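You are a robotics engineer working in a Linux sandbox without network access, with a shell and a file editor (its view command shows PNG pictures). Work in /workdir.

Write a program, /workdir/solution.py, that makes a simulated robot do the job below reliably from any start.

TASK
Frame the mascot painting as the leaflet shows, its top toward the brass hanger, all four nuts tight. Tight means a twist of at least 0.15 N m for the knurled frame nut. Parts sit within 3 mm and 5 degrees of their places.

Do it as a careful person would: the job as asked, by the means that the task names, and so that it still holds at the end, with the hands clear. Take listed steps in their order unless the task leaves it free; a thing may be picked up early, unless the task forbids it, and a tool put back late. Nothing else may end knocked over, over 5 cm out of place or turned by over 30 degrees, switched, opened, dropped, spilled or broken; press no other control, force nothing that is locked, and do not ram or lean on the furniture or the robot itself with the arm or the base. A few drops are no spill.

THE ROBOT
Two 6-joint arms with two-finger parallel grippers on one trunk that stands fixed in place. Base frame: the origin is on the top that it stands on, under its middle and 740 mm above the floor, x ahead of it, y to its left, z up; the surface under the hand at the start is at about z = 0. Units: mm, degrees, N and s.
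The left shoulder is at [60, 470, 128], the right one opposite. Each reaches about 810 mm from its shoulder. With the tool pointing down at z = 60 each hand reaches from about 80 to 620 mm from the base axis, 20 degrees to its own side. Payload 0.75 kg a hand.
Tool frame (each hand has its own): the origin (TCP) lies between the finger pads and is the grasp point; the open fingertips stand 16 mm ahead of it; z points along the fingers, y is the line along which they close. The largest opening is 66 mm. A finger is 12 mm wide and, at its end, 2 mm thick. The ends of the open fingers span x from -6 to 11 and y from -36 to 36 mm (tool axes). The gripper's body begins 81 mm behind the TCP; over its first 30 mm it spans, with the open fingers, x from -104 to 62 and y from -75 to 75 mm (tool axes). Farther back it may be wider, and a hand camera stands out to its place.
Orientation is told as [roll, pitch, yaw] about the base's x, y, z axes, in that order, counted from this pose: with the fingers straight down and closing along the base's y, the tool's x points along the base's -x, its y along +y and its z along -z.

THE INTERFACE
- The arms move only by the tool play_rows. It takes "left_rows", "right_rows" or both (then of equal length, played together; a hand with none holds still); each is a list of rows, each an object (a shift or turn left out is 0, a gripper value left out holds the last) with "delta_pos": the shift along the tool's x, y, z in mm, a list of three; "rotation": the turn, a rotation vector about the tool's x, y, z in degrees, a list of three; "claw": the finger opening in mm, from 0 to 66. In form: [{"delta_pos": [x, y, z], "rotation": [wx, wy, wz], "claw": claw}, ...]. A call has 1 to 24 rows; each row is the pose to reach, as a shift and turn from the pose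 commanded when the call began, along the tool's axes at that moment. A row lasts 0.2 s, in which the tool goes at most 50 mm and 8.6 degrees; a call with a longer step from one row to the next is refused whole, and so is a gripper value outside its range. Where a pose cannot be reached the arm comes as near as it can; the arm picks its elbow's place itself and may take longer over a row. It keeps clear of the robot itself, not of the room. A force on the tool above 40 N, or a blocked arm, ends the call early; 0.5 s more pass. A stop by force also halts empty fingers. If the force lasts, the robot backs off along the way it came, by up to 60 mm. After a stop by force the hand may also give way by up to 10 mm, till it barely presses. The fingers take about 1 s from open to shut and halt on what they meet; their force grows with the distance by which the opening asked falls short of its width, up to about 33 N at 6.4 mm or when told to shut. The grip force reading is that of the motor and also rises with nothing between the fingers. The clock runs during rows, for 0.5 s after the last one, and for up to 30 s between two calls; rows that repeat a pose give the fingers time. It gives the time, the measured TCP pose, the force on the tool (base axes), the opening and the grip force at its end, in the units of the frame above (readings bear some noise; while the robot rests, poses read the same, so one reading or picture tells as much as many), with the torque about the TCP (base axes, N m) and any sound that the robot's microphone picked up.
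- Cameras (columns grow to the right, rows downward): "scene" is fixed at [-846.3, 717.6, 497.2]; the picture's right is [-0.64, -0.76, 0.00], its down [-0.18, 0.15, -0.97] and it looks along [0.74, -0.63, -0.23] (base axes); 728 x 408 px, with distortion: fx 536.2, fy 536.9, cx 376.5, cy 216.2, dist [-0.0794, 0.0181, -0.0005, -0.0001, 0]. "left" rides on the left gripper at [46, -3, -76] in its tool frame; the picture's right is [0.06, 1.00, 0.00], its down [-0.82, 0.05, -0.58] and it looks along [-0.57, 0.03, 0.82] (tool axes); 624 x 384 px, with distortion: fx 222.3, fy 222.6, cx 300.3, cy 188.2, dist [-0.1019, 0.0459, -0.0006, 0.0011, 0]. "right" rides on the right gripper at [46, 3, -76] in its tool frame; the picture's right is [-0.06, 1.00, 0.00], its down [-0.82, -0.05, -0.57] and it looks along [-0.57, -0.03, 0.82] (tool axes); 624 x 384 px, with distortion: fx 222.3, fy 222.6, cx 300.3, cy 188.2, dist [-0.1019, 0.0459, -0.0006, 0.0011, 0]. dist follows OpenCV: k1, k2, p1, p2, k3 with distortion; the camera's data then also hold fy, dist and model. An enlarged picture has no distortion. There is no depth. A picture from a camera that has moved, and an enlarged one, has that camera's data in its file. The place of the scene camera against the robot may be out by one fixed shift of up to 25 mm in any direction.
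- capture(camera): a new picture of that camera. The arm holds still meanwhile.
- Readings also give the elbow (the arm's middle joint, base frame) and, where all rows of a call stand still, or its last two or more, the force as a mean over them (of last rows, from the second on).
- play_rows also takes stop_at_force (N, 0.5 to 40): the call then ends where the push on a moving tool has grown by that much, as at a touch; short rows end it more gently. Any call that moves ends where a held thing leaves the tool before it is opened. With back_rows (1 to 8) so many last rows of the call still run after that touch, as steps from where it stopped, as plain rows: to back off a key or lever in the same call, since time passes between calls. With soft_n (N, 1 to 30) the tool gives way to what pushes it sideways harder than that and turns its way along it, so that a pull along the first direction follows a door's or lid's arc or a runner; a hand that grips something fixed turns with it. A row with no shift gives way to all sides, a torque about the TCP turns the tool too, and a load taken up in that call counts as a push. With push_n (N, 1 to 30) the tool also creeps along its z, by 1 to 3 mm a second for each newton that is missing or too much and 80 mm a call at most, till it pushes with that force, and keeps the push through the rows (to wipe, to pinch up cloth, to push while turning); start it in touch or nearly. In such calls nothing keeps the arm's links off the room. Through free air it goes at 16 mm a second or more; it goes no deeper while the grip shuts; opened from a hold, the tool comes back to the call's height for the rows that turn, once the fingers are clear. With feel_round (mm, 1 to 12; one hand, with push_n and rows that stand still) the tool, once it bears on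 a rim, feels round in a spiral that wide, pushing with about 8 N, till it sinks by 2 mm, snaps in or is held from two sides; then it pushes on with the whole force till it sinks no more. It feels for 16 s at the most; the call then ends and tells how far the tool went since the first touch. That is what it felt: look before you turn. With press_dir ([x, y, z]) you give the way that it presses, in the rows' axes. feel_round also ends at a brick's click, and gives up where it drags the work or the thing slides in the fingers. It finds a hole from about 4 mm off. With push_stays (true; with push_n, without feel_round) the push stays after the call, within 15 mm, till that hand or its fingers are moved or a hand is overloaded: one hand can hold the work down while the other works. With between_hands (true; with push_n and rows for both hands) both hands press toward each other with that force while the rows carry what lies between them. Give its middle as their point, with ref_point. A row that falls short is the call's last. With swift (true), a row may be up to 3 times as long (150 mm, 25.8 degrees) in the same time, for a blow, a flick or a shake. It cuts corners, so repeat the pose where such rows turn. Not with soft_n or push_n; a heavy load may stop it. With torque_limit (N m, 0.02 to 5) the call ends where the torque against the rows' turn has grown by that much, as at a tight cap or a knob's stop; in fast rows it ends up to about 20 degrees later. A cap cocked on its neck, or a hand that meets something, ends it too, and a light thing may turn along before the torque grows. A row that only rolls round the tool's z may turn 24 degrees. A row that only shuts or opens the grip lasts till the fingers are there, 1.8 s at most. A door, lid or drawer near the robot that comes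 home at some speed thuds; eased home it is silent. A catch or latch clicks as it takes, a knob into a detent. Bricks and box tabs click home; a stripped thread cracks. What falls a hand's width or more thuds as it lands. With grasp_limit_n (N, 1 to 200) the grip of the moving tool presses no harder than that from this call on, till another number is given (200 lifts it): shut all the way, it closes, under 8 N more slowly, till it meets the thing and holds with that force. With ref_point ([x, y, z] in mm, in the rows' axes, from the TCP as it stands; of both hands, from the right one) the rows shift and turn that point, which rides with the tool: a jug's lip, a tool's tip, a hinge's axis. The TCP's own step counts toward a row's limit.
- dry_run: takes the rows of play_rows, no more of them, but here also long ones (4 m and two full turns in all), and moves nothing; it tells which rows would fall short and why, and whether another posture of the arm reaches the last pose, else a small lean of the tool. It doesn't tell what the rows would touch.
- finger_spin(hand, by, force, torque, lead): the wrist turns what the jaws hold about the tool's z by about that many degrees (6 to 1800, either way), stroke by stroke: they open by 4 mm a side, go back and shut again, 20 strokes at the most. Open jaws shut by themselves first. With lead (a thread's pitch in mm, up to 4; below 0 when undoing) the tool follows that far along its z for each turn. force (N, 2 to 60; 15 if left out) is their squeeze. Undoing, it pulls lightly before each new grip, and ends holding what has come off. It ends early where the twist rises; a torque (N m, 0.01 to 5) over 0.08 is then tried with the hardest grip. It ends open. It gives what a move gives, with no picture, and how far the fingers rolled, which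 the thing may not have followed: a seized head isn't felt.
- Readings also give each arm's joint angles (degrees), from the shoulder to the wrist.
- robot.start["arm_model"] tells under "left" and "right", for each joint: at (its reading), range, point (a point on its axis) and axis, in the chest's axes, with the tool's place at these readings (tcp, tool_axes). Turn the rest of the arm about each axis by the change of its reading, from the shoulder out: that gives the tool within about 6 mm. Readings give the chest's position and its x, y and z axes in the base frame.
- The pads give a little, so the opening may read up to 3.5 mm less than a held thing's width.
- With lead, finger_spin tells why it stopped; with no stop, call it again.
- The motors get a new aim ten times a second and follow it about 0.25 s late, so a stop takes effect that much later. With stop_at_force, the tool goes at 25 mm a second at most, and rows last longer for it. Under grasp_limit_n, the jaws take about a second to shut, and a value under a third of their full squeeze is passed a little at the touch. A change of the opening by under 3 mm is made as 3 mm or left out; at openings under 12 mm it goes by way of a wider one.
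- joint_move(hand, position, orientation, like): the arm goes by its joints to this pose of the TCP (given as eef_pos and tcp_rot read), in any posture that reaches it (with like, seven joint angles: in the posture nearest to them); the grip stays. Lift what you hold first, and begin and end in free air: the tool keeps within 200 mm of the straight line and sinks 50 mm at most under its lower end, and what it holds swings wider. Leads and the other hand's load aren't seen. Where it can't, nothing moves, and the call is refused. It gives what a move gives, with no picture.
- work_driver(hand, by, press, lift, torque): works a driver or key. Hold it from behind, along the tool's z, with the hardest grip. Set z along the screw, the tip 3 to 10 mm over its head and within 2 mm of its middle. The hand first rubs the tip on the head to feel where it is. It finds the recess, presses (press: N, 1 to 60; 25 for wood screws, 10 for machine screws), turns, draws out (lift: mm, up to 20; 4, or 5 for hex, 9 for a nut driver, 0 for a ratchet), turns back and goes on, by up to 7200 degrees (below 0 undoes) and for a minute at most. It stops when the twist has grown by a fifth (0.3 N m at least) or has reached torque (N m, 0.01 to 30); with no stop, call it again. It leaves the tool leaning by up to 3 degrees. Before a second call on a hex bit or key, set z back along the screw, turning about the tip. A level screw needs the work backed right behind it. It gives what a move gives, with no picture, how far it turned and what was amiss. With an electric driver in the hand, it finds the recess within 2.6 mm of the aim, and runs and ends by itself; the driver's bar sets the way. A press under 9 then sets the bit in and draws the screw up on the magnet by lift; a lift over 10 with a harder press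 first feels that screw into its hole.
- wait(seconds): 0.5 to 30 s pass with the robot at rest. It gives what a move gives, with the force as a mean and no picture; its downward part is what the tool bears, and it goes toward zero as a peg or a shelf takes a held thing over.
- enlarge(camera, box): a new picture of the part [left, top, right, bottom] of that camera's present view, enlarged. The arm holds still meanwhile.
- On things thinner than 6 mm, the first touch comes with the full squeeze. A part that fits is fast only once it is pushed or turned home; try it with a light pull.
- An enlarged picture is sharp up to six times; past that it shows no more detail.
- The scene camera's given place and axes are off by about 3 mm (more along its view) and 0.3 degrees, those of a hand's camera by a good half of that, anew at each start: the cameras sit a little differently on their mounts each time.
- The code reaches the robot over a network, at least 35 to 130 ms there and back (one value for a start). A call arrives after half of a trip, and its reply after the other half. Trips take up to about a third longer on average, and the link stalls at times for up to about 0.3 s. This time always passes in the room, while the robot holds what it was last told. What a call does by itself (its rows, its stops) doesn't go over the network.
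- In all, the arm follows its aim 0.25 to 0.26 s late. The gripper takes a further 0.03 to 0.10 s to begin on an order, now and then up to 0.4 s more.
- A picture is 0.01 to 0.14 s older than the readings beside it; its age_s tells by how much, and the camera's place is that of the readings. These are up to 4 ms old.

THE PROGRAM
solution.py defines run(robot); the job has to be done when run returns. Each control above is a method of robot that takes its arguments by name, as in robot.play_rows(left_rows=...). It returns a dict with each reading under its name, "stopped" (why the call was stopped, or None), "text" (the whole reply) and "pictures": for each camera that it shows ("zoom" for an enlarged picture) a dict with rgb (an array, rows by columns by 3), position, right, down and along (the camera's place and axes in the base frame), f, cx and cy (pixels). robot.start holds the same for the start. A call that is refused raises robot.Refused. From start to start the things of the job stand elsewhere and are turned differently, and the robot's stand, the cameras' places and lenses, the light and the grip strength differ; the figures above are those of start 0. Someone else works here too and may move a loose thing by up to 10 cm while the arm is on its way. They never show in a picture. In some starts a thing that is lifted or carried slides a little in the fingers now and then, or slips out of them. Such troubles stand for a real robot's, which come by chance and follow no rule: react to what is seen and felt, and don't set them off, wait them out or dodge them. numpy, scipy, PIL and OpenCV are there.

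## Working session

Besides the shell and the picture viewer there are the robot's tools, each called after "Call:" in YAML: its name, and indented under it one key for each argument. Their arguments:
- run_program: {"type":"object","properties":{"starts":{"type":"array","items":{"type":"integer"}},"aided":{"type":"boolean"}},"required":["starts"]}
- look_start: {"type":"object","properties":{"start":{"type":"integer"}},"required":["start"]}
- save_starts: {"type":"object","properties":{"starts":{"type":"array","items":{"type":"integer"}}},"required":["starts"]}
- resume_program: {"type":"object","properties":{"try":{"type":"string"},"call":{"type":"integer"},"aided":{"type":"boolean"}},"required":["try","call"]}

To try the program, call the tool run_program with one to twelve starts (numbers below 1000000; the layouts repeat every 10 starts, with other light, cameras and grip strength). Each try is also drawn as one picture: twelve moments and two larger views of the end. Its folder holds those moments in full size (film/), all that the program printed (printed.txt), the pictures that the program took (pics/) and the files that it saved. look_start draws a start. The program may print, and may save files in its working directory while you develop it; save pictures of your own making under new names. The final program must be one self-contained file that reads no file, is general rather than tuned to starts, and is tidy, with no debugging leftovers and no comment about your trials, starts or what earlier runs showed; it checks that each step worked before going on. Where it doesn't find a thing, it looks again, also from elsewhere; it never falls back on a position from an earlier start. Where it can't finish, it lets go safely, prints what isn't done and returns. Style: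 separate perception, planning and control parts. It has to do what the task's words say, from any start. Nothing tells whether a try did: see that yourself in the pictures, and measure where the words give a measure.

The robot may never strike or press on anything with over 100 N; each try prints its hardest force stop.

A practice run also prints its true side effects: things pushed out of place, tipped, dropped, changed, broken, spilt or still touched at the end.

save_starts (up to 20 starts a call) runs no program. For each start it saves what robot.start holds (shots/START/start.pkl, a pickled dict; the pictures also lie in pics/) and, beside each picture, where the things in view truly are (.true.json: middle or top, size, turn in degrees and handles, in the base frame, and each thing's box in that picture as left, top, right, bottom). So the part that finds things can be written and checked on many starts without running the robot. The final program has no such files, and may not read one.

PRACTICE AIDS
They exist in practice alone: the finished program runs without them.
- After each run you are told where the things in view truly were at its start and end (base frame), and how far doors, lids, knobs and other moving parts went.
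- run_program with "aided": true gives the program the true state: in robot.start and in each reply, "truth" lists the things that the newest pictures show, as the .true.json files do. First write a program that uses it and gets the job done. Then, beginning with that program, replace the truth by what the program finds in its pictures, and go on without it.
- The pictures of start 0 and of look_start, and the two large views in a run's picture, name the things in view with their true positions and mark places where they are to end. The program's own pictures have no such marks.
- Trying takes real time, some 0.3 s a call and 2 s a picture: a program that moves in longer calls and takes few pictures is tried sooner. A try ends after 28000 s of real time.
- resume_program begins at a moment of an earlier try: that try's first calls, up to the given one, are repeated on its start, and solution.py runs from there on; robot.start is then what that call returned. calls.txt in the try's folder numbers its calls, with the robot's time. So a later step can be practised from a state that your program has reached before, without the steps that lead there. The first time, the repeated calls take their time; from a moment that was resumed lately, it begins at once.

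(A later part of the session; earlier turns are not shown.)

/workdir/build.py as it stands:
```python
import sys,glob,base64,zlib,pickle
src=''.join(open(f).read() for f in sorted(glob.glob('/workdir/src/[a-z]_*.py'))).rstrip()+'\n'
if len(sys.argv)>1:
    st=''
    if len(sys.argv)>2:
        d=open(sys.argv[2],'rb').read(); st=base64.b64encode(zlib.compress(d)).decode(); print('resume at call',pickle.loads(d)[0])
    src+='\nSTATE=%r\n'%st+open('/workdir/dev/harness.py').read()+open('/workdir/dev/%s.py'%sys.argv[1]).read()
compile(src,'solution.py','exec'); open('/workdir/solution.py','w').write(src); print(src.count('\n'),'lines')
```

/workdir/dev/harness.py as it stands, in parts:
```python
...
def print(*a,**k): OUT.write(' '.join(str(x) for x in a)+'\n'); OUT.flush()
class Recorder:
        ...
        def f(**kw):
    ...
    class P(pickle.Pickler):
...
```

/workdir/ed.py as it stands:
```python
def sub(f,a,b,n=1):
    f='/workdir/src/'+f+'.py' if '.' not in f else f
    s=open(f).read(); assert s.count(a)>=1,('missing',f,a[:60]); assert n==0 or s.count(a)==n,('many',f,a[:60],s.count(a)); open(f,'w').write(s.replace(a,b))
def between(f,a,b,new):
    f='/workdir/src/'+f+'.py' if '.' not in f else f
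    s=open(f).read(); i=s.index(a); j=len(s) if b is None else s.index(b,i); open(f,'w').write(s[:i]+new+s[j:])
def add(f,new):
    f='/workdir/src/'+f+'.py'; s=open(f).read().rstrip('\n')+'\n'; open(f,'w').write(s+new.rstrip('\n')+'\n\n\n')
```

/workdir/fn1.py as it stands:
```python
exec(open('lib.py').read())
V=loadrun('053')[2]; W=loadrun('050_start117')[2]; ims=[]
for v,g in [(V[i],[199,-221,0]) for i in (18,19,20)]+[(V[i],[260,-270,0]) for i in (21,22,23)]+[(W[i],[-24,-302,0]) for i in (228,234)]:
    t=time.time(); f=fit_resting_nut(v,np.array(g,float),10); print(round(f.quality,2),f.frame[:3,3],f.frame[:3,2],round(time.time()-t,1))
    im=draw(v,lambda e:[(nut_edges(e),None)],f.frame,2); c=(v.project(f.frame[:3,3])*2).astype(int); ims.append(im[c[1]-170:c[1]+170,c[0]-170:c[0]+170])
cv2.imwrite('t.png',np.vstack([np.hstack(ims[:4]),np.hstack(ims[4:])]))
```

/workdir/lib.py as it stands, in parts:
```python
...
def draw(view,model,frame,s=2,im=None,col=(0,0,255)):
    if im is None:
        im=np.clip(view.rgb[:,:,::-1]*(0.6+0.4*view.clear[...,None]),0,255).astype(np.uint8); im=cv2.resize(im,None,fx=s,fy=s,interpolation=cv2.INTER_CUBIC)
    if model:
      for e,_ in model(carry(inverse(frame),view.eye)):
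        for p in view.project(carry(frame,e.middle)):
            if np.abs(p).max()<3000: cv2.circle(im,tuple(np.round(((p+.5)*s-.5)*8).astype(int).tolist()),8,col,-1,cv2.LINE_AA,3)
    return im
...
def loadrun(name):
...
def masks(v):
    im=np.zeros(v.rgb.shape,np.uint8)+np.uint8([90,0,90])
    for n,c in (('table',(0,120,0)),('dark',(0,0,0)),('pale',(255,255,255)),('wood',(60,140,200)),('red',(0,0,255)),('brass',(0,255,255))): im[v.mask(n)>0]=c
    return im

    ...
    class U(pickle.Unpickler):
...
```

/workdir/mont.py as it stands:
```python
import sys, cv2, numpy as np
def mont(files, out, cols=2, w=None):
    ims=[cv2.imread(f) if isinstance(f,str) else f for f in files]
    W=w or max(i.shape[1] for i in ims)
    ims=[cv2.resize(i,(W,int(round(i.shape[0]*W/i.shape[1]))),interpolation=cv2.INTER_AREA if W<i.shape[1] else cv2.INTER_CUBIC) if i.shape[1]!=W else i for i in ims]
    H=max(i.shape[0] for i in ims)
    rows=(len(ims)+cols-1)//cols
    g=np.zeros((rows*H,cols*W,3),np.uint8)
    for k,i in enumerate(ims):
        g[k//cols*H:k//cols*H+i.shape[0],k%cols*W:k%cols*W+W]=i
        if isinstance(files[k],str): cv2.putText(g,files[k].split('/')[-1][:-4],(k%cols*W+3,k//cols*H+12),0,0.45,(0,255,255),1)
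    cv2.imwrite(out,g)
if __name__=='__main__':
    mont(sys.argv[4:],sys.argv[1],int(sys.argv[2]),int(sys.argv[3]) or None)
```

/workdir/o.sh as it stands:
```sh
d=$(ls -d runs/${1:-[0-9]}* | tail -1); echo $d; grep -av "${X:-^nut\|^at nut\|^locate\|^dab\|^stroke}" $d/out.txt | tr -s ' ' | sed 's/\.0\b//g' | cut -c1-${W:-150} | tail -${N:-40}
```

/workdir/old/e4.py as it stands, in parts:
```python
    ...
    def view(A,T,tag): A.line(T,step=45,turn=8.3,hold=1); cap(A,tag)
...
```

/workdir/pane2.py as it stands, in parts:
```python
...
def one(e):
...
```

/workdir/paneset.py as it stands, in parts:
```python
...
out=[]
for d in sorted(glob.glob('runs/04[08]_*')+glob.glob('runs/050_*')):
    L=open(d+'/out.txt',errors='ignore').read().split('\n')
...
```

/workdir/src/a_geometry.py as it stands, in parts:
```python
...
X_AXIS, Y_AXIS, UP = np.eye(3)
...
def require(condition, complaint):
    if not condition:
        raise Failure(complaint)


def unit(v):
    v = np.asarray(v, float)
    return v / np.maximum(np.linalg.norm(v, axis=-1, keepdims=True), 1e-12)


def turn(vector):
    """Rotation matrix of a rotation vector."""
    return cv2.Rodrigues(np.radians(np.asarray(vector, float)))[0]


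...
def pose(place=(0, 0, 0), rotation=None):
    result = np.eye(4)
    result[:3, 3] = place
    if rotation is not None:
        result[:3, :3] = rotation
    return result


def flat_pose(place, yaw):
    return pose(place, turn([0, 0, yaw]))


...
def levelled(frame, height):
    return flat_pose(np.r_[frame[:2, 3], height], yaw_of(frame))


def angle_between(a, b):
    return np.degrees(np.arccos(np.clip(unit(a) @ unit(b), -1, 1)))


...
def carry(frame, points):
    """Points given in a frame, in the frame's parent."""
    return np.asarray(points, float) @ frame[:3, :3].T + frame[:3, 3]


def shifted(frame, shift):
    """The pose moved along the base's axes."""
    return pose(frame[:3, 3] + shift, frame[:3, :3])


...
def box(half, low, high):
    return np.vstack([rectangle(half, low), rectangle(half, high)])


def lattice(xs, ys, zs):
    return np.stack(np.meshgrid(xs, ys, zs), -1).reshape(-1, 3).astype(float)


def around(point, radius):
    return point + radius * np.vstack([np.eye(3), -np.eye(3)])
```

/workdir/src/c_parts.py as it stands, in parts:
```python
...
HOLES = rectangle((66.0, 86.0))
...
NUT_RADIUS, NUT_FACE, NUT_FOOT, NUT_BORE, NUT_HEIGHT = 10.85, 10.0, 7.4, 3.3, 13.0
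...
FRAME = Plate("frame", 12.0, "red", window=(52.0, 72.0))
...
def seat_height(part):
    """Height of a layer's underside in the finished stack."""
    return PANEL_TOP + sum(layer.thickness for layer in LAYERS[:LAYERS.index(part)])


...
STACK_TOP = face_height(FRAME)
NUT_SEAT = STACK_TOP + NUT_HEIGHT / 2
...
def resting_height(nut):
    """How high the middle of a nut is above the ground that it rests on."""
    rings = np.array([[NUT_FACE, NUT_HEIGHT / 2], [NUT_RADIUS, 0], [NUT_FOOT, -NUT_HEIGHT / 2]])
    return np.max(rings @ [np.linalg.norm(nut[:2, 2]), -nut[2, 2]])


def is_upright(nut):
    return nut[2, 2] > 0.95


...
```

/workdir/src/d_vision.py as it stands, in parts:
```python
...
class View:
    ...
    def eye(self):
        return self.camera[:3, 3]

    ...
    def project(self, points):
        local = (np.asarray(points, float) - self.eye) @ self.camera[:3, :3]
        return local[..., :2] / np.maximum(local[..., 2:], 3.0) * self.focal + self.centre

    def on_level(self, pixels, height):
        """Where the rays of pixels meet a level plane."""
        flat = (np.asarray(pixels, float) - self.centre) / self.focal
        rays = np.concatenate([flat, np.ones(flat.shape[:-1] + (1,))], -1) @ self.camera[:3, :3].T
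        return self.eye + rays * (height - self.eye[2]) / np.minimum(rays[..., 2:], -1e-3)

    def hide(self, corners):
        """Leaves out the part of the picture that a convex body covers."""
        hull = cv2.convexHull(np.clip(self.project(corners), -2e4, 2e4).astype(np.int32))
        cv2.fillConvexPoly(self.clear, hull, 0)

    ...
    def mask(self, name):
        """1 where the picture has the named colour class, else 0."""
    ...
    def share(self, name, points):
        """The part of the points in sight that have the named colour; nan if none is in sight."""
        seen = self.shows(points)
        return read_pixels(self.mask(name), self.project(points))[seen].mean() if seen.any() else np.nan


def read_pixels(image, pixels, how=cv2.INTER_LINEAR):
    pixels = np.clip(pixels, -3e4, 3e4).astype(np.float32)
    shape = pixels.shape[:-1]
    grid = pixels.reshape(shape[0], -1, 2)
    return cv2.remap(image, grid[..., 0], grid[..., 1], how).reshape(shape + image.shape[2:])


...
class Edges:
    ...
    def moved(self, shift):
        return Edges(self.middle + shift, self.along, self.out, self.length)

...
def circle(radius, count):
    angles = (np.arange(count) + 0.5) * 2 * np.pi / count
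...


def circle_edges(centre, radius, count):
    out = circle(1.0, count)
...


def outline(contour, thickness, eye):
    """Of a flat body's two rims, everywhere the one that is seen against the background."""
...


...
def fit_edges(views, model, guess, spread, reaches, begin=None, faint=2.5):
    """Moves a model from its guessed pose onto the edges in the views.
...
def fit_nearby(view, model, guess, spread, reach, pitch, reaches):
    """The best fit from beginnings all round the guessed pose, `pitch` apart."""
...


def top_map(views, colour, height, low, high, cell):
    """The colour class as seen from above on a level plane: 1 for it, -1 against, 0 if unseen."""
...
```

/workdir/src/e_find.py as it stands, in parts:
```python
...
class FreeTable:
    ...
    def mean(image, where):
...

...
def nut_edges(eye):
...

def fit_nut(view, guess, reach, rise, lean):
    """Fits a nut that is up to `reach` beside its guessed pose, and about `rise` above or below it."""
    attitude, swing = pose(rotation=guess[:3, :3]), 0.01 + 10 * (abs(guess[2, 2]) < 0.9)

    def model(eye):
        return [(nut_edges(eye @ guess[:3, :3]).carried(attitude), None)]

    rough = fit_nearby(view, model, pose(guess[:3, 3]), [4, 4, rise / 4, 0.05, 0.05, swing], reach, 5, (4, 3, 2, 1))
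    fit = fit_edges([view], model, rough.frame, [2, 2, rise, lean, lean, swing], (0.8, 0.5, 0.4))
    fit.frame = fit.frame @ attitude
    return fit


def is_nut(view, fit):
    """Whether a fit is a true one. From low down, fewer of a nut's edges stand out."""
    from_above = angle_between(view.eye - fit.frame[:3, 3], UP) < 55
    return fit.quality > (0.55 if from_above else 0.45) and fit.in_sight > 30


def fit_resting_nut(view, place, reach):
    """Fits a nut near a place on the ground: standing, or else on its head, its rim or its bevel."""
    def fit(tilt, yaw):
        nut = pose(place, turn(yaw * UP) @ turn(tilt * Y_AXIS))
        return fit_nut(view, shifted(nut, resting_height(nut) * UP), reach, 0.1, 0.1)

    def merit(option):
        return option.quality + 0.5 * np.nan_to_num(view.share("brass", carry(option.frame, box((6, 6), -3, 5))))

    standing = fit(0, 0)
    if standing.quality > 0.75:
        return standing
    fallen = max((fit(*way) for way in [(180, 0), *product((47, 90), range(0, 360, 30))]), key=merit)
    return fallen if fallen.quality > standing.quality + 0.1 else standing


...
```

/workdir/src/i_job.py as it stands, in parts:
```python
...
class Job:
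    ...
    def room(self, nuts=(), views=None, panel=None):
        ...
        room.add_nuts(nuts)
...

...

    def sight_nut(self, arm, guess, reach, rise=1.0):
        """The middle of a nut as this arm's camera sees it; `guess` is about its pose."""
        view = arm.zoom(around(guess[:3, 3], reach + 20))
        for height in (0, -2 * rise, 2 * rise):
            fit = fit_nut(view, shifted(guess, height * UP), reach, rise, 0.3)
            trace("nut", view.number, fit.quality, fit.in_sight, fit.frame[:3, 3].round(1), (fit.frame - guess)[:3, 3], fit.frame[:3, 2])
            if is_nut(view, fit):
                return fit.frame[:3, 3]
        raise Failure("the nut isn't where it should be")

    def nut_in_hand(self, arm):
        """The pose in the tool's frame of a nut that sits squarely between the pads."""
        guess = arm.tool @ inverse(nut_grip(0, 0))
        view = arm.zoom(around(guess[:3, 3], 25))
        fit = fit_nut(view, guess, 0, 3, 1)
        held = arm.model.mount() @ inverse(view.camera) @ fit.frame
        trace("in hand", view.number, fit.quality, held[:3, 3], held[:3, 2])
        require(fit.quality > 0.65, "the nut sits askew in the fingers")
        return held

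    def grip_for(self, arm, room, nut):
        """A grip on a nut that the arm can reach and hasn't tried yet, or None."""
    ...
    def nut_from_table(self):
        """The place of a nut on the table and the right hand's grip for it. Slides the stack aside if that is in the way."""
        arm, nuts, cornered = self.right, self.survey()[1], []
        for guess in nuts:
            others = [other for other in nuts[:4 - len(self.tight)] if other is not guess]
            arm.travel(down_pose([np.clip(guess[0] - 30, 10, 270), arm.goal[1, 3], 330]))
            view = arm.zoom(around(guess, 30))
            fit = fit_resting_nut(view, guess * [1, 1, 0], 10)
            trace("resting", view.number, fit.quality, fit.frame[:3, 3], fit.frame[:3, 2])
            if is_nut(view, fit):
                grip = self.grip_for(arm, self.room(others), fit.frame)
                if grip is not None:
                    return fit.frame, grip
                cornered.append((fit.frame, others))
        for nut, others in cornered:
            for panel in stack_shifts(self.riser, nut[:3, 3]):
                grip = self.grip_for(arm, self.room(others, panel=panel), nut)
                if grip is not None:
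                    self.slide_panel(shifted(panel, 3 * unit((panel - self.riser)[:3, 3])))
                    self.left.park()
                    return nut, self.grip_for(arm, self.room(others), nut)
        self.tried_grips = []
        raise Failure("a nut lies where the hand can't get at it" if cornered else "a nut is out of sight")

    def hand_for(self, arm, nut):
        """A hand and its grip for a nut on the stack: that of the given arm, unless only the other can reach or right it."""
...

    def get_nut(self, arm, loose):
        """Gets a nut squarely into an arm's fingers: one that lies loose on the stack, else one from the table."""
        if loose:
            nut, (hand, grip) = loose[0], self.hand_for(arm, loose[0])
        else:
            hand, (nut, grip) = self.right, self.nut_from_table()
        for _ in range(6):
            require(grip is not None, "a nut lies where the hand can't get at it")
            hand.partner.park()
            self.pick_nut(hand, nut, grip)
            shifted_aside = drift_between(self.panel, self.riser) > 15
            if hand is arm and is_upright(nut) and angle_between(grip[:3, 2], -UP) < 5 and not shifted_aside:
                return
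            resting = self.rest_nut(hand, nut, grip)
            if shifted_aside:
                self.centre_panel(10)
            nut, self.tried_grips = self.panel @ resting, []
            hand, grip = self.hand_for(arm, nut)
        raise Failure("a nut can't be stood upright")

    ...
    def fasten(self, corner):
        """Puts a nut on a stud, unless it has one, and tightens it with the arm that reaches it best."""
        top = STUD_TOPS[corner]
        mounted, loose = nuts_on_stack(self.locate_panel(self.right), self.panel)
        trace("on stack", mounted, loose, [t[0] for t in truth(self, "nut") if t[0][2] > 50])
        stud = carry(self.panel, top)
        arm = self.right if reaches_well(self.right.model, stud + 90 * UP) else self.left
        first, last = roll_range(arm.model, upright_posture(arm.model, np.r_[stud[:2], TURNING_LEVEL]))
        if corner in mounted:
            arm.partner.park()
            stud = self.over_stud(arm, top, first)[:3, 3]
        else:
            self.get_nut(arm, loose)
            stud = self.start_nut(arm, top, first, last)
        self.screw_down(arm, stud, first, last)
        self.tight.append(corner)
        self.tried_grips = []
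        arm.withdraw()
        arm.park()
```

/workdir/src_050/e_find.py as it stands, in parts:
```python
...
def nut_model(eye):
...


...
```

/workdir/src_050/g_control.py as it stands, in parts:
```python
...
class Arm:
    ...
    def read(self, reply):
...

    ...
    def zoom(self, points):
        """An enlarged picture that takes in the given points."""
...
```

```bash
cd /workdir && X='^locate\|^dab\|^stroke\|^at nut\|^nut\|^stud\|^in hand\|^proof\|^slide\|^on st' N=50 sh o.sh
```

```text
runs/055_start121
resting 5 0.9 [ 50.55 -56.36 6.5 ] [-0. -0. 1.]
pick right [ 50.55 -56.36 6.5 ] [-0. -0. 1.] -80 -46 0
rest right [-0. -0. 1.] [ 0. 0.72 -0.69]
RESTED 9 [144.69 39.31 66. ] [-0. -0. 1.] [([147, 40, 67], 0)]
pick right [144.69 39.31 66. ] [-0. -0. 1.] 180 0 0
STOP [ 93.47 -35.14 92.03] stopped in row 3 (right hand): the torque grew by the amount asked; the commanded pose is now the measured one []
CHECKPOINT tight1 call 545 t 863.9 views 32
resting 37 0.8 [ 209.51 -345. 6.52] [-0. -0. 1.]
pick right [ 209.51 -345. 6.52] [-0. -0. 1.] 180 0 0
rest right [ 0. -0. 1.] [ 0. 0. -1.]
RESTED 41 [144.19 38.84 66. ] [ 0. -0. 1.] [([143, 40, 67], 0)]
pick left [144.19 38.84 66. ] [ 0. -0. 1.] 180 0 0
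STOP [221.61 136.44 91.62] stopped in row 24 (left hand): the torque grew by the amount asked; the commanded pose is now the measured one []
CHECKPOINT tight2 call 675 t 1083 views 59
resting 64 0.7 [ 199.8 -220.82 9.84] [-0.56 0.47 0.68]
pick right [ 199.8 -220.82 9.84] [-0.56 0.47 0.68] 140.29 0 0
rest right [-0. 0. 1.] [-0. 0.73 -0.68]
RESTED 68 [142.04 42.26 68.98] [-0. 0. 1.] [([145, 42, 67], 0)]
pick right [142.04 42.26 68.98] [-0. 0. 1.] 180 0 0
STOP [228.47 -33.62 91.02] stopped in row 7 (right hand): the torque grew by the amount asked; the commanded pose is now the measured one []
CHECKPOINT tight3 call 815 t 1319.4 views 86
resting 91 0.59 [ 261.49 -270.14 10.86] [-0.65 0.76 -0. ]
pick right [ 261.49 -270.14 10.86] [-0.65 0.76 -0. ] 130.78 -46 0
rest right [-0. 0. 1.] [ 0. 0.69 -0.72]
RESTED 95 [143.79 40. 68.98] [-0. 0. 1.] [([146, 38, 67], 0)]
pick left [143.79 40. 68.98] [-0. 0. 1.] 180 0 0
STOP [ 89.5 140.71 90.22] stopped in row 6 (left hand): the torque grew by the amount asked; the commanded pose is now the measured one []
at frame r t1560 p [155.7 -27.2 79. ] dp [ 0.1 0.7 -1. ] dq [-0.02 0.27 -0.23 0.06 0.09 0.02] F [ 0.8 1.6 -0.9] M [ 0.05 0.02 -0.05] w 45.9
CHECKPOINT tight4 call 988 t 1590.1 views 131
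DONE
END t 1590.1 calls 988 views 131 cpu 42
```

```bash
cd /workdir && cat > fn2.py <<'E'
exec(open('lib.py').read())
V=loadrun('054')[2]; ims=[]
R=turn(90*UP)@turn(90*Y_AXIS)
for i,g,r in ((10,[149.9,-64.7,70.3],15),(11,[148.9,-61,70.3],5)):
    v=V[i]; f=fit_nut(v,pose(g,R),r,1,.3); print(round(f.quality,2),f.frame[:3,3])
    ims.append(cv2.resize(draw(v,lambda e:[(nut_edges(e),None)],f.frame,1),(624,384)))
v=V[9]; ims+= [cv2.resize(draw(v,None,None,1),(624,384)),cv2.resize(masks(v),(624,384))]
cv2.imwrite('t.png',np.vstack([np.hstack(ims[:2]),np.hstack(ims[2:])]))
E
python3 fn2.py
```

```text
0.6 [148.86 -60.96  70.78]
0.42 [148.39 -66.01  68.98]
```

View /workdir/t.png

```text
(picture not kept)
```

```bash
cd /workdir && python3 - <<'E'
exec(open('ed.py').read())
sub('e_find','''def fit_nut(view''','''def brassiness(view, places):
    """How much brass shows round each place."""
    disc = np.vstack([circle(3, 6), circle(7, 14)])
    return read_pixels(view.mask("brass") * view.clear, view.project(places[:, None] + disc)).mean(1)


def fit_nut(view''')
sub('e_find','''    rough = fit_nearby(view, model, pose(guess[:3, 3]), [4, 4, rise / 4, 0.05, 0.05, swing], reach, 5, (4, 3, 2, 1))
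''','''    place, search = guess[:3, 3], (reach, 5, (4, 3, 2, 1))
    if not is_upright(guess):
        places = place + lattice(*[np.arange(-reach, reach + 1)] * 2, 0)
        shares = brassiness(view, places)
        place, search = places[shares >= 0.9 * shares.max()].mean(0), (4, 2, (1.5, 1.2, 1))
    rough = fit_nearby(view, model, pose(place), [4, 4, rise / 4, 0.05, 0.05, swing], *search)
''')
between('e_find','def is_nut','def fit_resting_nut','''def is_nut(view, fit):
    """Whether a fit is a true one. From low down, and on a fallen nut, fewer edges stand out."""
    if not is_upright(fit.frame):
        return fit.quality > 0.45 and brassiness(view, fit.frame[None, :3, 3])[0] > 0.5
    from_above = angle_between(view.eye - fit.frame[:3, 3], UP) < 55
    return fit.quality > (0.55 if from_above else 0.45) and fit.in_sight > 30


''')
sub('e_find','''    def merit(option):
        return option.quality + 0.5 * np.nan_to_num(view.share("brass", carry(option.frame, box((6, 6), -3, 5))))

''','')
sub('e_find','key=merit)','key=lambda way: way.quality)')
E
python3 fn1.py; python3 fn2.py; cat > fn3.py <<'E'
exec(open('lib.py').read())
import re
R={True:[],False:[]}
for d in sorted(glob.glob('runs/048_*')+glob.glob('runs/05[045]_*')):
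    L=open(d+'/out.txt',errors='ignore').read().split('\n'); st,log,V=loadrun(d[5:])
    for a,b in zip(L,L[1:]):
        if a.startswith('locate') and b.startswith(('on stack','RESTED')):
            n=int(a.split()[1]); v=V[n]; T=log[V.meta[n]['call']-1][2]['truth']; P=[t for t in T if 'back' in t['name']][0]
            xy=[float(x) for x in a.split('[')[3].strip('] ').split()]; panel=flat_pose([xy[0]-14,xy[1],46],P['yaw']+90)
            loose=[t for t in T if 'nut' in t['name'] and 60<t['centre'][2]<76 and np.linalg.norm(np.subtract(t['centre'][:2],panel[:2,3]))<80]
            s=brassiness(v,carry(levelled(panel,72),lattice(np.arange(-48,49,3),np.arange(-66,67,3),0))).max()
            R[bool(loose)].append((round(float(s),2),loose[0]['tilt']) if loose else s)
print(np.percentile(R[False],[50,90,100]),len(R[False])); print(R[True])
E
python3 fn3.py
```

```text
0.7 [ 199.58 -220.93    9.84] [-0.56  0.47  0.68] 3.1
0.8 [ 199.99 -221.06    9.85] [-0.56  0.47  0.68] 3.1
0.63 [ 199.04 -220.54    9.84] [-0.56  0.47  0.68] 3.0
0.68 [ 260.12 -272.83   10.85] [ 0.03 -1.   -0.  ] 3.2
0.65 [ 261.14 -270.77   10.85] [-0.63  0.77 -0.  ] 3.3
0.7 [ 261.02 -269.88   10.86] [-0.64  0.77 -0.  ] 2.9
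0.75 [ -23.33 -300.87    6.51] [ 0. -0. -1.] 3.0
0.65 [ -22.47 -301.04    6.51] [-0.  0. -1.] 2.9
0.6 [148.86 -60.96  70.78]
0.37 [150.35 -67.64  71.17]Traceback (most recent call last):
  File "/workdir/fn3.py", line 8, in <module>
    n=int(a.split()[1]); v=V[n]; T=log[V.meta[n]['call']-1][2]['truth']; P=[t for t in T if 'back' in t['name']][0]
                                   ~~~^^^^^^^^^^^^^^^^^^^^^
IndexError: list index out of range
```

```bash
cd /workdir && python3 - <<'E'
exec(open('ed.py').read())
between('e_find','def fit_nut(view','def nuts_on_stack','''def search_nut(view, nut, reach):
    """Slides a nut over its ground onto the brass in the view. Gives a score of about 1 at best, and its pose."""
    cell, radius, place = 0.5, 26, nut[:3, 3]
    brass = np.maximum(top_map([view], "brass", place[2], place - reach - radius, place + reach + radius + cell, cell), 0)
    side = np.sign((view.eye - place) @ nut[:3, 2])
    end = (NUT_FACE if side > 0 else NUT_FOOT, side * NUT_HEIGHT / 2)
    template = np.zeros((int(2 * radius / cell),) * 2, np.float32)
    # An end that doesn't face up mirrors the ground, so it need not look like brass.
    for rings, worth in (([(NUT_RADIUS, -2.8), (NUT_RADIUS, 5.5)], 1.5), ([(NUT_FOOT, -NUT_HEIGHT / 2), (NUT_FOOT, 0)], 1.5),
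                         ([end], 1.5 if side * nut[2, 2] > 0.5 else 1)):
        shadow = view.on_level(view.project(carry(nut, np.vstack([circle(r, 24) + z * UP for r, z in rings]))), place[2])
        cv2.fillConvexPoly(template, cv2.convexHull(np.round((shadow - place + radius)[:, 1::-1] / cell).astype(np.int32)), worth)
    _, score, _, (column, row) = cv2.minMaxLoc(cv2.matchTemplate(brass, template, cv2.TM_CCORR))
    score = (score - 0.5 * np.sum(template > 1)) * cell ** 2 / (np.pi * NUT_RADIUS ** 2)
    return score, shifted(nut, [row * cell - reach, column * cell - reach, 0])


def fit_nut(view, guess, reach, rise, lean):
    """Fits a nut that is up to `reach` beside its guessed pose, and about `rise` above or below it."""
    rough = fit_nearby(view, nut_model, guess, [4, 4, rise / 4, 0.05, 0.05, 0.01], reach, 5, (4, 3, 2, 1))
    return fit_edges([view], nut_model, rough.frame, [2, 2, rise, lean, lean, 0.01], (0.8, 0.5, 0.4))


def is_nut(view, fit):
    """Whether a fit is a true one. From low down, fewer of a nut's edges stand out."""
    from_above = angle_between(view.eye - fit.frame[:3, 3], UP) < 55
    return fit.quality > (0.55 if from_above else 0.45) and fit.in_sight > 30


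def find_resting_nut(view, place, reach):
    """The pose of a nut near a place on the ground: standing, or on its head, its rim or its collar's edge. Else None."""
    nuts = [pose(place, turn(yaw * UP) @ turn(tilt * Y_AXIS)) for tilt, yaw in [(0, 0), (180, 0), *product((47, 90), range(0, 360, 6))]]
    nuts = [shifted(nut, resting_height(nut) * UP) for nut in nuts]
    level = max((fit_nut(view, nut, reach, 0.1, 0.1) for nut in nuts[:2]), key=lambda fit: fit.quality)
    score, fallen = max((search_nut(view, nut, reach) for nut in nuts[2:]), key=lambda found: found[0])
    trace("resting", level.quality, level.frame[2, 2], search_nut(view, level.frame, 0)[0], score, fallen[:3, 3], fallen[:3, 2])
    if is_nut(view, level) and (level.quality > 0.7 or search_nut(view, level.frame, 0)[0] > score - 0.15):
        return level.frame
    return fallen if score > 0.35 else None


''')
between('e_find','def nut_edges','def brassiness','''def nut_model(eye):
    knurl = outline(circle_edges(np.zeros(3), NUT_RADIUS, 24), 8.8, eye).moved(1.1 * UP)
    end = np.sign(eye[2]) * NUT_HEIGHT / 2 * UP
    return [(knurl + circle_edges(end, NUT_FACE if eye[2] > 0 else NUT_FOOT, 24) + circle_edges(end, NUT_BORE, 12), None)]


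''')
E
cat > fn1.py <<'E'
exec(open('lib.py').read())
def trace(*a): print(*[np.round(x,2) if isinstance(x,(float,np.floating)) else x for x in a])
V=loadrun('053')[2]; W=loadrun('050_start117')[2]; U=loadrun('054')[2]; Z=loadrun('055')[2]
for v,g in [(V[i],[199,-221,0]) for i in (18,19,20)]+[(Z[i],[199,-221,0]) for i in (64,65,66)]+[(V[i],[260,-270,0]) for i in (21,22,23)]+[(Z[i],[260,-270,0]) for i in (91,92,93)]+[(W[i],[-24,-302,0]) for i in (228,234)]+[(U[i],[149,-61,60.5]) for i in (9,10,11,34)]+[(V[12],[50,-56,0]),(V[15],[210,-345,0]),(W[222],[340,8,0]),(U[34],[172,-30,60.5])]:
    t=time.time(); f=find_resting_nut(v,np.array(g,float),10)
print(time.time()-t)
E
python3 fn1.py; sed -i "s/n=int(a.split()\[1\]); v=V\[n\]; T=log\[V.meta\[n\]\['call'\]-1\]/n=int(a.split()[1]); v=V[n]; T=log[V.meta[n]['call']-1-{'054':757,'055':368}.get(d[5:8],0)]/" fn3.py; python3 fn3.py
```

```text
resting 0.32 -1.0 0.47 0.99 [ 199.5  -221.      9.85] [-0.54  0.49  0.68]
resting 0.28 -1.0 1.1 1.1 [ 200.   -221.      9.85] [-0.59  0.43  0.68]
resting 0.35 -1.0 0.56 0.95 [ 199.   -220.5     9.85] [-0.54  0.49  0.68]
resting 0.3 -1.0 0.57 1.03 [ 200.   -221.      9.85] [-0.54  0.49  0.68]
resting 0.33 1.0 0.89 1.14 [ 200.5  -221.      9.85] [-0.59  0.43  0.68]
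resting 0.38 1.0 0.94 1.21 [ 200.5  -221.      9.85] [-0.63  0.37  0.68]
resting 0.33 1.0 0.47 0.74 [ 261.5  -270.5    10.85] [-0.67  0.74  0.  ]
resting 0.27 -1.0 0.84 0.95 [ 261.5  -270.5    10.85] [-0.67  0.74  0.  ]
resting 0.47 1.0 0.47 0.72 [ 260.5  -269.5    10.85] [-0.67  0.74  0.  ]
resting 0.42 1.0 0.49 0.73 [ 261.   -270.5    10.85] [-0.59  0.81  0.  ]
resting 0.28 1.0 1.98 2.37 [ 262.   -271.      9.85] [-0.3   0.67  0.68]
resting 0.25 1.0 2.51 2.59 [ 260.5  -270.      9.85] [0.08 0.73 0.68]
resting 0.73 -1.0 0.92 0.88 [ -24.   -301.      9.85] [0.49 0.54 0.68]
resting 0.65 -1.0 0.91 0.9 [ -23.5  -300.      9.85] [0.7  0.23 0.68]
resting 0.53 1.0 -0.26 0.52 [152.   -60.    71.35] [-0.31 -0.95  0.  ]
resting 0.4 -1.0 -0.04 0.8 [149.   -60.5   71.35] [0. 1. 0.]
resting 0.37 -1.0 0.43 0.73 [149.   -61.    71.35] [0. 1. 0.]
resting 0.33 1.0 -0.11 0.69 [151.   -60.    71.35] [0. 1. 0.]
resting 0.9 1.0 1.16 1.13 [ 50.5  -56.5    9.85] [-0.23 -0.7   0.68]
resting 0.87 1.0 1.04 1.01 [ 209.5  -345.      9.85] [-0.3   0.67  0.68]
resting 0.22 1.0 -0.72 -0.33 [330.    -2.    10.85] [-0.31 -0.95  0.  ]
resting 0.47 -1.0 -0.37 -0.12 [162.   -39.5   71.35] [-0.67 -0.74  0.  ]
0.6446707248687744
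[0.47 0.59 0.9 ] 109
[(0.98, 0), (0.9, 0), (0.93, 88), (0.91, 88), (0.94, 88), (0.93, 88), (0.9, 88), (0.82, 90), (0.76, 90), (0.92, 90), (0.85, 90), (0.76, 90), (0.91, 90), (0.9, 90), (0.82, 90), (0.95, 0), (0.95, 0), (0.94, 0), (0.92, 0)]
```

```bash
cd /workdir && python3 - <<'E'
exec(open('ed.py').read())
sub('e_find','* cell ** 2 / (np.pi * NUT_RADIUS ** 2)','* cell ** 2 * unit(view.eye - place)[2] / (np.pi * NUT_RADIUS ** 2)')
between('e_find','def brassiness','def search_nut','')
between('e_find','def nuts_on_stack',None,'''def find_nut_again(view, guess, reach, rise):
    """The middle of a nut whose pose is roughly known, or None."""
    if abs(guess[2, 2]) < 0.9:
        score, nut = search_nut(view, guess, reach)
        return nut[:3, 3] if score > 0.35 else None
    fits = (fit_nut(view, shifted(guess, height * UP), reach, rise, 0.3) for height in (0, -2 * rise, 2 * rise))
    return next((fit.frame[:3, 3] for fit in fits if is_nut(view, fit)), None)


def nuts_on_stack(view, panel):
    """The corners whose studs carry a nut, and the spots on the pane or the frame where a loose one may lie."""
    def stands_at(place, reach):
        fit = fit_nut(view, pose(place), reach, 0.1, 0.1)
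        return is_nut(view, fit) and view.share("red", carry(fit.frame, circle(7, 16) + NUT_HEIGHT / 2 * UP)) < 0.3

    def shares(image, places, radius):
        return read_pixels(image * view.clear, view.project(places[:, None] + circle(radius, 16))).mean(1)

    studs = carry(levelled(panel, NUT_SEAT), HOLES)
    shiny = np.maximum(view.mask("brass"), view.mask("glare"))
    reaches = 5 * (shares(shiny, studs + 9 * UP, 7) > 0.6)
    mounted = [corner for corner in range(4) if any(stands_at(studs[corner] + gap * UP, reaches[corner]) for gap in (0, 4, 8))]
    for corner in mounted:
        view.hide(studs[corner] + box((13, 13), -7, 15))
    grid = lattice(np.arange(-78, 79, 3), np.arange(-99, 100, 3), STACK_TOP)
    grid[(np.abs(grid[:, :2]) < np.subtract(FRAME.window, 3)).all(1), 2] = seat_height(FRAME)
    grid, spots = carry(levelled(panel, 0), grid), []
    tops = grid + NUT_HEIGHT * UP
    brass, inner, outer = shares(view.mask("brass"), tops, 6), shares(shiny, tops, 7), shares(shiny, tops, 17)
    score = np.where(np.maximum(brass, inner) > 0.65, 1 + brass + inner - outer, 0)
    for _ in range(20):
        best = score.argmax()
        if score[best] > 0 and (brass[best] > 0.65 or stands_at(grid[best] + NUT_HEIGHT / 2 * UP, 5)):
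            spots.append(grid[best])
        score[np.linalg.norm((grid - grid[best])[:, :2], axis=1) < 12] = 0
    return mounted, [spot for spot in spots if np.linalg.norm((spot - studs)[:, :2], axis=1).min() > 10]


''')
between('i_job','    def sight_nut','    def nut_in_hand','''    def sight_nut(self, arm, guess, reach, rise=1.0):
        """The middle of a nut as this arm's camera sees it; `guess` is about its pose."""
        view = arm.zoom(around(guess[:3, 3], reach + 20))
        middle = find_nut_again(view, guess, reach, rise)
        trace("nut", view.number, guess[:3, 3], middle)
        require(middle is not None, "the nut isn't where it should be")
        return middle

    def inspect(self, spot):
        """The pose of the nut that the right camera sees near a spot on the ground, or None."""
        return find_resting_nut(self.right.zoom(around(spot + NUT_HEIGHT / 2 * UP, 30)), spot, 10)

''')
between('i_job','''            view = arm.zoom(around(guess, 30))''','        for nut, others in cornered','''            nut = self.inspect(guess * [1, 1, 0])
            if nut is not None:
                grip = self.grip_for(arm, self.room(others), nut)
                if grip is not None:
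                    return nut, grip
                cornered.append((nut, others))
''')
sub('i_job','''    def get_nut(self, arm, loose):
        """Gets a nut squarely into an arm's fingers: one that lies loose on the stack, else one from the table."""
        if loose:
            nut, (hand, grip) = loose[0], self.hand_for(arm, loose[0])
''','''    def get_nut(self, arm, spots):
        """Gets a nut squarely into an arm's fingers: one that lies at one of these spots on the stack, else one from the table."""
        nut = next((nut for nut in map(self.inspect, spots) if nut is not None), None)
        if nut is not None:
            hand, grip = self.hand_for(arm, nut)
''')
sub('i_job','mounted, loose = nuts_on_stack','mounted, spots = nuts_on_stack')
sub('i_job','trace("on stack", mounted, loose,','trace("on stack", mounted, spots,')
sub('i_job','self.get_nut(arm, loose)','self.get_nut(arm, spots)')
E
cat > fn3.py <<'E'
exec(open('lib.py').read())
n_ok=0
for d in sorted(glob.glob('runs/04[08]_*')+glob.glob('runs/05[045]_*')):
    if '118' in d: continue
    L=open(d+'/out.txt',errors='ignore').read().split('\n'); st,log,V=loadrun(d[5:])
    for a,b in zip(L,L[1:]):
        if a.startswith('locate') and b.startswith(('on stack','RESTED')):
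            n=int(a.split()[1]); v=V[n]; T=log[V.meta[n]['call']-1-{'054':757,'055':368}.get(d[5:8],0)][2]['truth']; P=[t for t in T if 'back' in t['name']][0]
            xy=[float(x) for x in a.split('[')[3].strip('] ').split()]; panel=flat_pose([xy[0]-14,xy[1],46],P['yaw']+90)
            N=[t for t in T if 'nut' in t['name'] and 60<t['centre'][2]<100]
            loose=[t for t in N if np.linalg.norm(np.subtract(t['centre'][:2],panel[:2,3]))<80]
            m,s=nuts_on_stack(v,panel)
            if len(m)!=len(N)-len(loose) or s or loose: print(d[5:],n,m,len(N)-len(loose),np.round(s).tolist(),[(t['centre'],t['tilt']) for t in loose])
            else: n_ok+=1
print(n_ok)
E
python3 fn3.py | sed 's/\.0\b//g'; python3 build.py xb runs/050_start117/ck_tight3.pkl
```

```text
040_start1 86 [] 0 [[159, 59, 60]] []
040_start1 114 [0] 1 [[159, 56, 60]] []
040_start1 135 [0, 2] 2 [[140, 52, 60]] []
040_start1 164 [0, 1, 2] 3 [[224, 32, 72]] []
040_start3 91 [] 0 [[159, 58, 60]] []
040_start3 162 [0, 1, 2] 3 [[154, 56, 60]] []
040_start4 132 [2] 2 [] []
040_start6 144 [3] 2 [] []
040_start7 153 [1, 3] 2 [[159, -47, 60]] []
040_start8 195 [0, 1] 3 [] []
040_start8 224 [0, 1] 3 [] []
040_start8 238 [0, 1, 2] 3 [[114, 192, 72]] []
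040_start9 133 [1, 3] 2 [[155, -36, 60]] []
048_start101 115 [0] 1 [[157, 56, 60]] []
048_start102 159 [0, 3] 3 [] []
048_start106 163 [0, 3] 3 [] []
048_start108 84 [] 0 [[157, 62, 60]] []
048_start109 153 [0, 3] 3 [] []
048_start110 125 [3] 1 [[143, -35, 60], [219, -75, 72]] []
048_start111 90 [] 0 [[139, 37, 60]] [([141, 40, 67], 0)]
048_start111 139 [0, 2] 2 [[155, 68, 60]] []
048_start111 162 [0, 1, 2] 3 [[156, 66, 60]] []
050_start114 181 [0, 1, 2] 3 [[143, 51, 60]] [([142, 53, 67], 0)]
050_start115 111 [0] 1 [[242, 23, 72], [164, 56, 60]] []
050_start117 157 [1, 3] 2 [[241, -79, 72]] []
050_start117 186 [0, 1, 3] 3 [[242, -76, 72]] []
050_start117 210 [0, 1, 3] 3 [[242, -77, 72]] []
050_start128 188 [0] 1 [[130, 155, 72]] []
050_start128 214 [0, 2] 2 [[131, 155, 72]] []
054_start117 9 [0, 3] 3 [[155, -60, 60]] [([148, -58, 71], 90)]
054_start117 13 [0, 1, 3] 3 [[152, -58, 60]] [([148, -58, 71], 90)]
054_start117 18 [0, 1, 3] 3 [[149, -58, 60]] [([148, -58, 71], 90)]
054_start117 23 [0, 1, 3] 3 [[152, -57, 60]] [([148, -58, 71], 90)]
054_start117 28 [0, 1, 3] 3 [[152, -58, 60]] [([148, -58, 71], 90)]
054_start117 33 [0, 1, 3] 3 [[149, -57, 60]] [([148, -58, 71], 90)]
054_start117 36 [0, 1, 3] 3 [[152, -57, 60]] [([148, -58, 71], 90)]
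054_start117 41 [0, 1, 3] 3 [[152, -59, 60]] [([148, -58, 71], 90)]
055_start121 9 [] 0 [[145, 40, 60]] [([147, 40, 67], 0)]
055_start121 33 [0] 1 [[159, 61, 60]] []
055_start121 41 [0] 1 [[141, 40, 60]] [([143, 40, 67], 0)]
055_start121 68 [0, 2] 2 [[145, 40, 60], [156, 64, 60]] [([145, 42, 67], 0)]
055_start121 87 [0, 1, 2] 3 [[158, 62, 60]] []
055_start121 95 [0, 1, 2] 3 [[144, 38, 60], [158, 62, 60]] [([146, 38, 67], 0)]
131
resume at call 757
2335 lines
```

Call:
resume_program:
  try: "050_start117"
  call: 757
  aided: true

```text
start 117: the program ran to its end; ended at 1547 s after 207 calls; force stops 0; side effects: none; picture: runs/056_start117/film.png
truly, at the start (base frame, mm): mascot painting middle [160.0, 207.0, 86.0], turned 31.0 degrees; cream window mount middle [111.0, 290.0, 86.0], turned 31.0 degrees; clear acrylic pane middle [135.0, 248.0, 86.0], turned 31.0 degrees; red picture frame middle [206.0, -265.0, 6.0], turned -93.0 degrees; knurled frame nut middle [80.0, -226.0, 7.0], turned -93.0 degrees; knurled frame nut middle [87.0, -294.0, 7.0], turned -60.0 degrees; knurled frame nut middle [-8.0, -341.0, 7.0], turned -111.0 degrees; leaflet middle [435.0, -65.0, 133.0], turned -84.0 degrees; frame back panel middle [174.0, -50.0, 61.0], turned -90.0 degrees; slotted sheet stand middle [136.0, 247.0, 13.0], turned -59.0 degrees
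truly, at the end (base frame, mm): mascot painting middle [161.0, -50.0, 53.0], turned -91.0 degrees; cream window mount middle [161.0, -50.0, 56.0], turned -91.0 degrees; clear acrylic pane middle [161.0, -49.0, 59.0], turned -90.0 degrees; red picture frame middle [161.0, -49.0, 66.0], turned -90.0 degrees; knurled frame nut middle [96.0, 37.0, 79.0], turned 85.0 degrees; knurled frame nut middle [95.0, -135.0, 79.0], turned 112.0 degrees; knurled frame nut middle [227.0, -136.0, 79.0], turned 107.0 degrees; knurled frame nut middle [228.0, 36.0, 79.0], turned 151.0 degrees; frame back panel middle [176.0, -50.0, 61.0], turned -90.0 degrees; leaflet middle [435.0, -65.0, 133.0], turned -84.0 degrees; slotted sheet stand middle [136.0, 248.0, 13.0], turned -59.0 degrees
```

```bash
cd /workdir && X='^locate\|^dab\|^stroke\|^at nut\|^stud\|^in hand\|^proof\|^slide' N=25 sh o.sh
```

```text
runs/056_start117
pick right [ -23.08 -300.93 6.51] [ 0. -0. -1.] -160 43 0
nut 6 [ -23.08 -300.93 6.51] [ -23.48 -301.27 8.46]
nut 7 [ -23.48 -301.27 6.51] [ -23.48 -301.22 7.97]
rest right [ 0. 1. -0.] [ 0. 0.73 -0.68]
pick left [149.82 -64.75 70.35] [ 0. 1. -0.] -90.02 43 0
nut 8 [149.82 -64.75 70.35] [147.82 -63.75 70.35]
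nut 9 [147.82 -63.75 70.35] [148.32 -63.75 70.35]
rest left [ 0. -0. 1.] [ 0. -0.73 -0.68]
pick right [149.82 -64.75 68.98] [ 0. -0. 1.] 180 0 0
nut 10 [149.82 -64.75 68.98] [154.34 -63.63 67.95]
nut 11 [154.34 -63.63 68.98] [154.26 -63.8 67.9 ]
nut 16 [229.88 31.45 84. ] [230.8 30.87 84.38]
nut 17 [229.88 31.45 84.38] [229.87 30.72 83.58]
nut 18 [229.88 31.45 83.58] [229.54 31.12 82.55]
nut 19 [229.88 31.45 82.55] [229.71 30.52 81.67]
nut 20 [229.88 31.45 81.67] [230.32 29.17 80.86]
nut 21 [230.32 29.17 80.86] [231.11 27.83 80.26]
nut 22 [231.11 27.83 80.26] [231.57 27.1 79.41]
STOP [233.88 29.04 91.5 ] stopped in row 6 (right hand): the torque grew by the amount asked; the commanded pose is now the measured one []
nut 23 [231.11 27.83 79.41] [232.22 27.56 78.66]
nut 24 [231.11 27.83 78.66] [230.68 27.25 78.99]
at frame r t1516 p [ 163. -142.8 78.3] dp [-0.8 -0.2 -1.7] dq [ 0.02 0.17 0.15 0.2 -0.17 -0.14] F [ 0.3 -0.7 -1.1] M [-0.06 0.02 0.01] w 45.6
CHECKPOINT tight4 call 964 t 1546.7 views 45
DONE
END t 1546.7 calls 964 views 45 cpu 12
```

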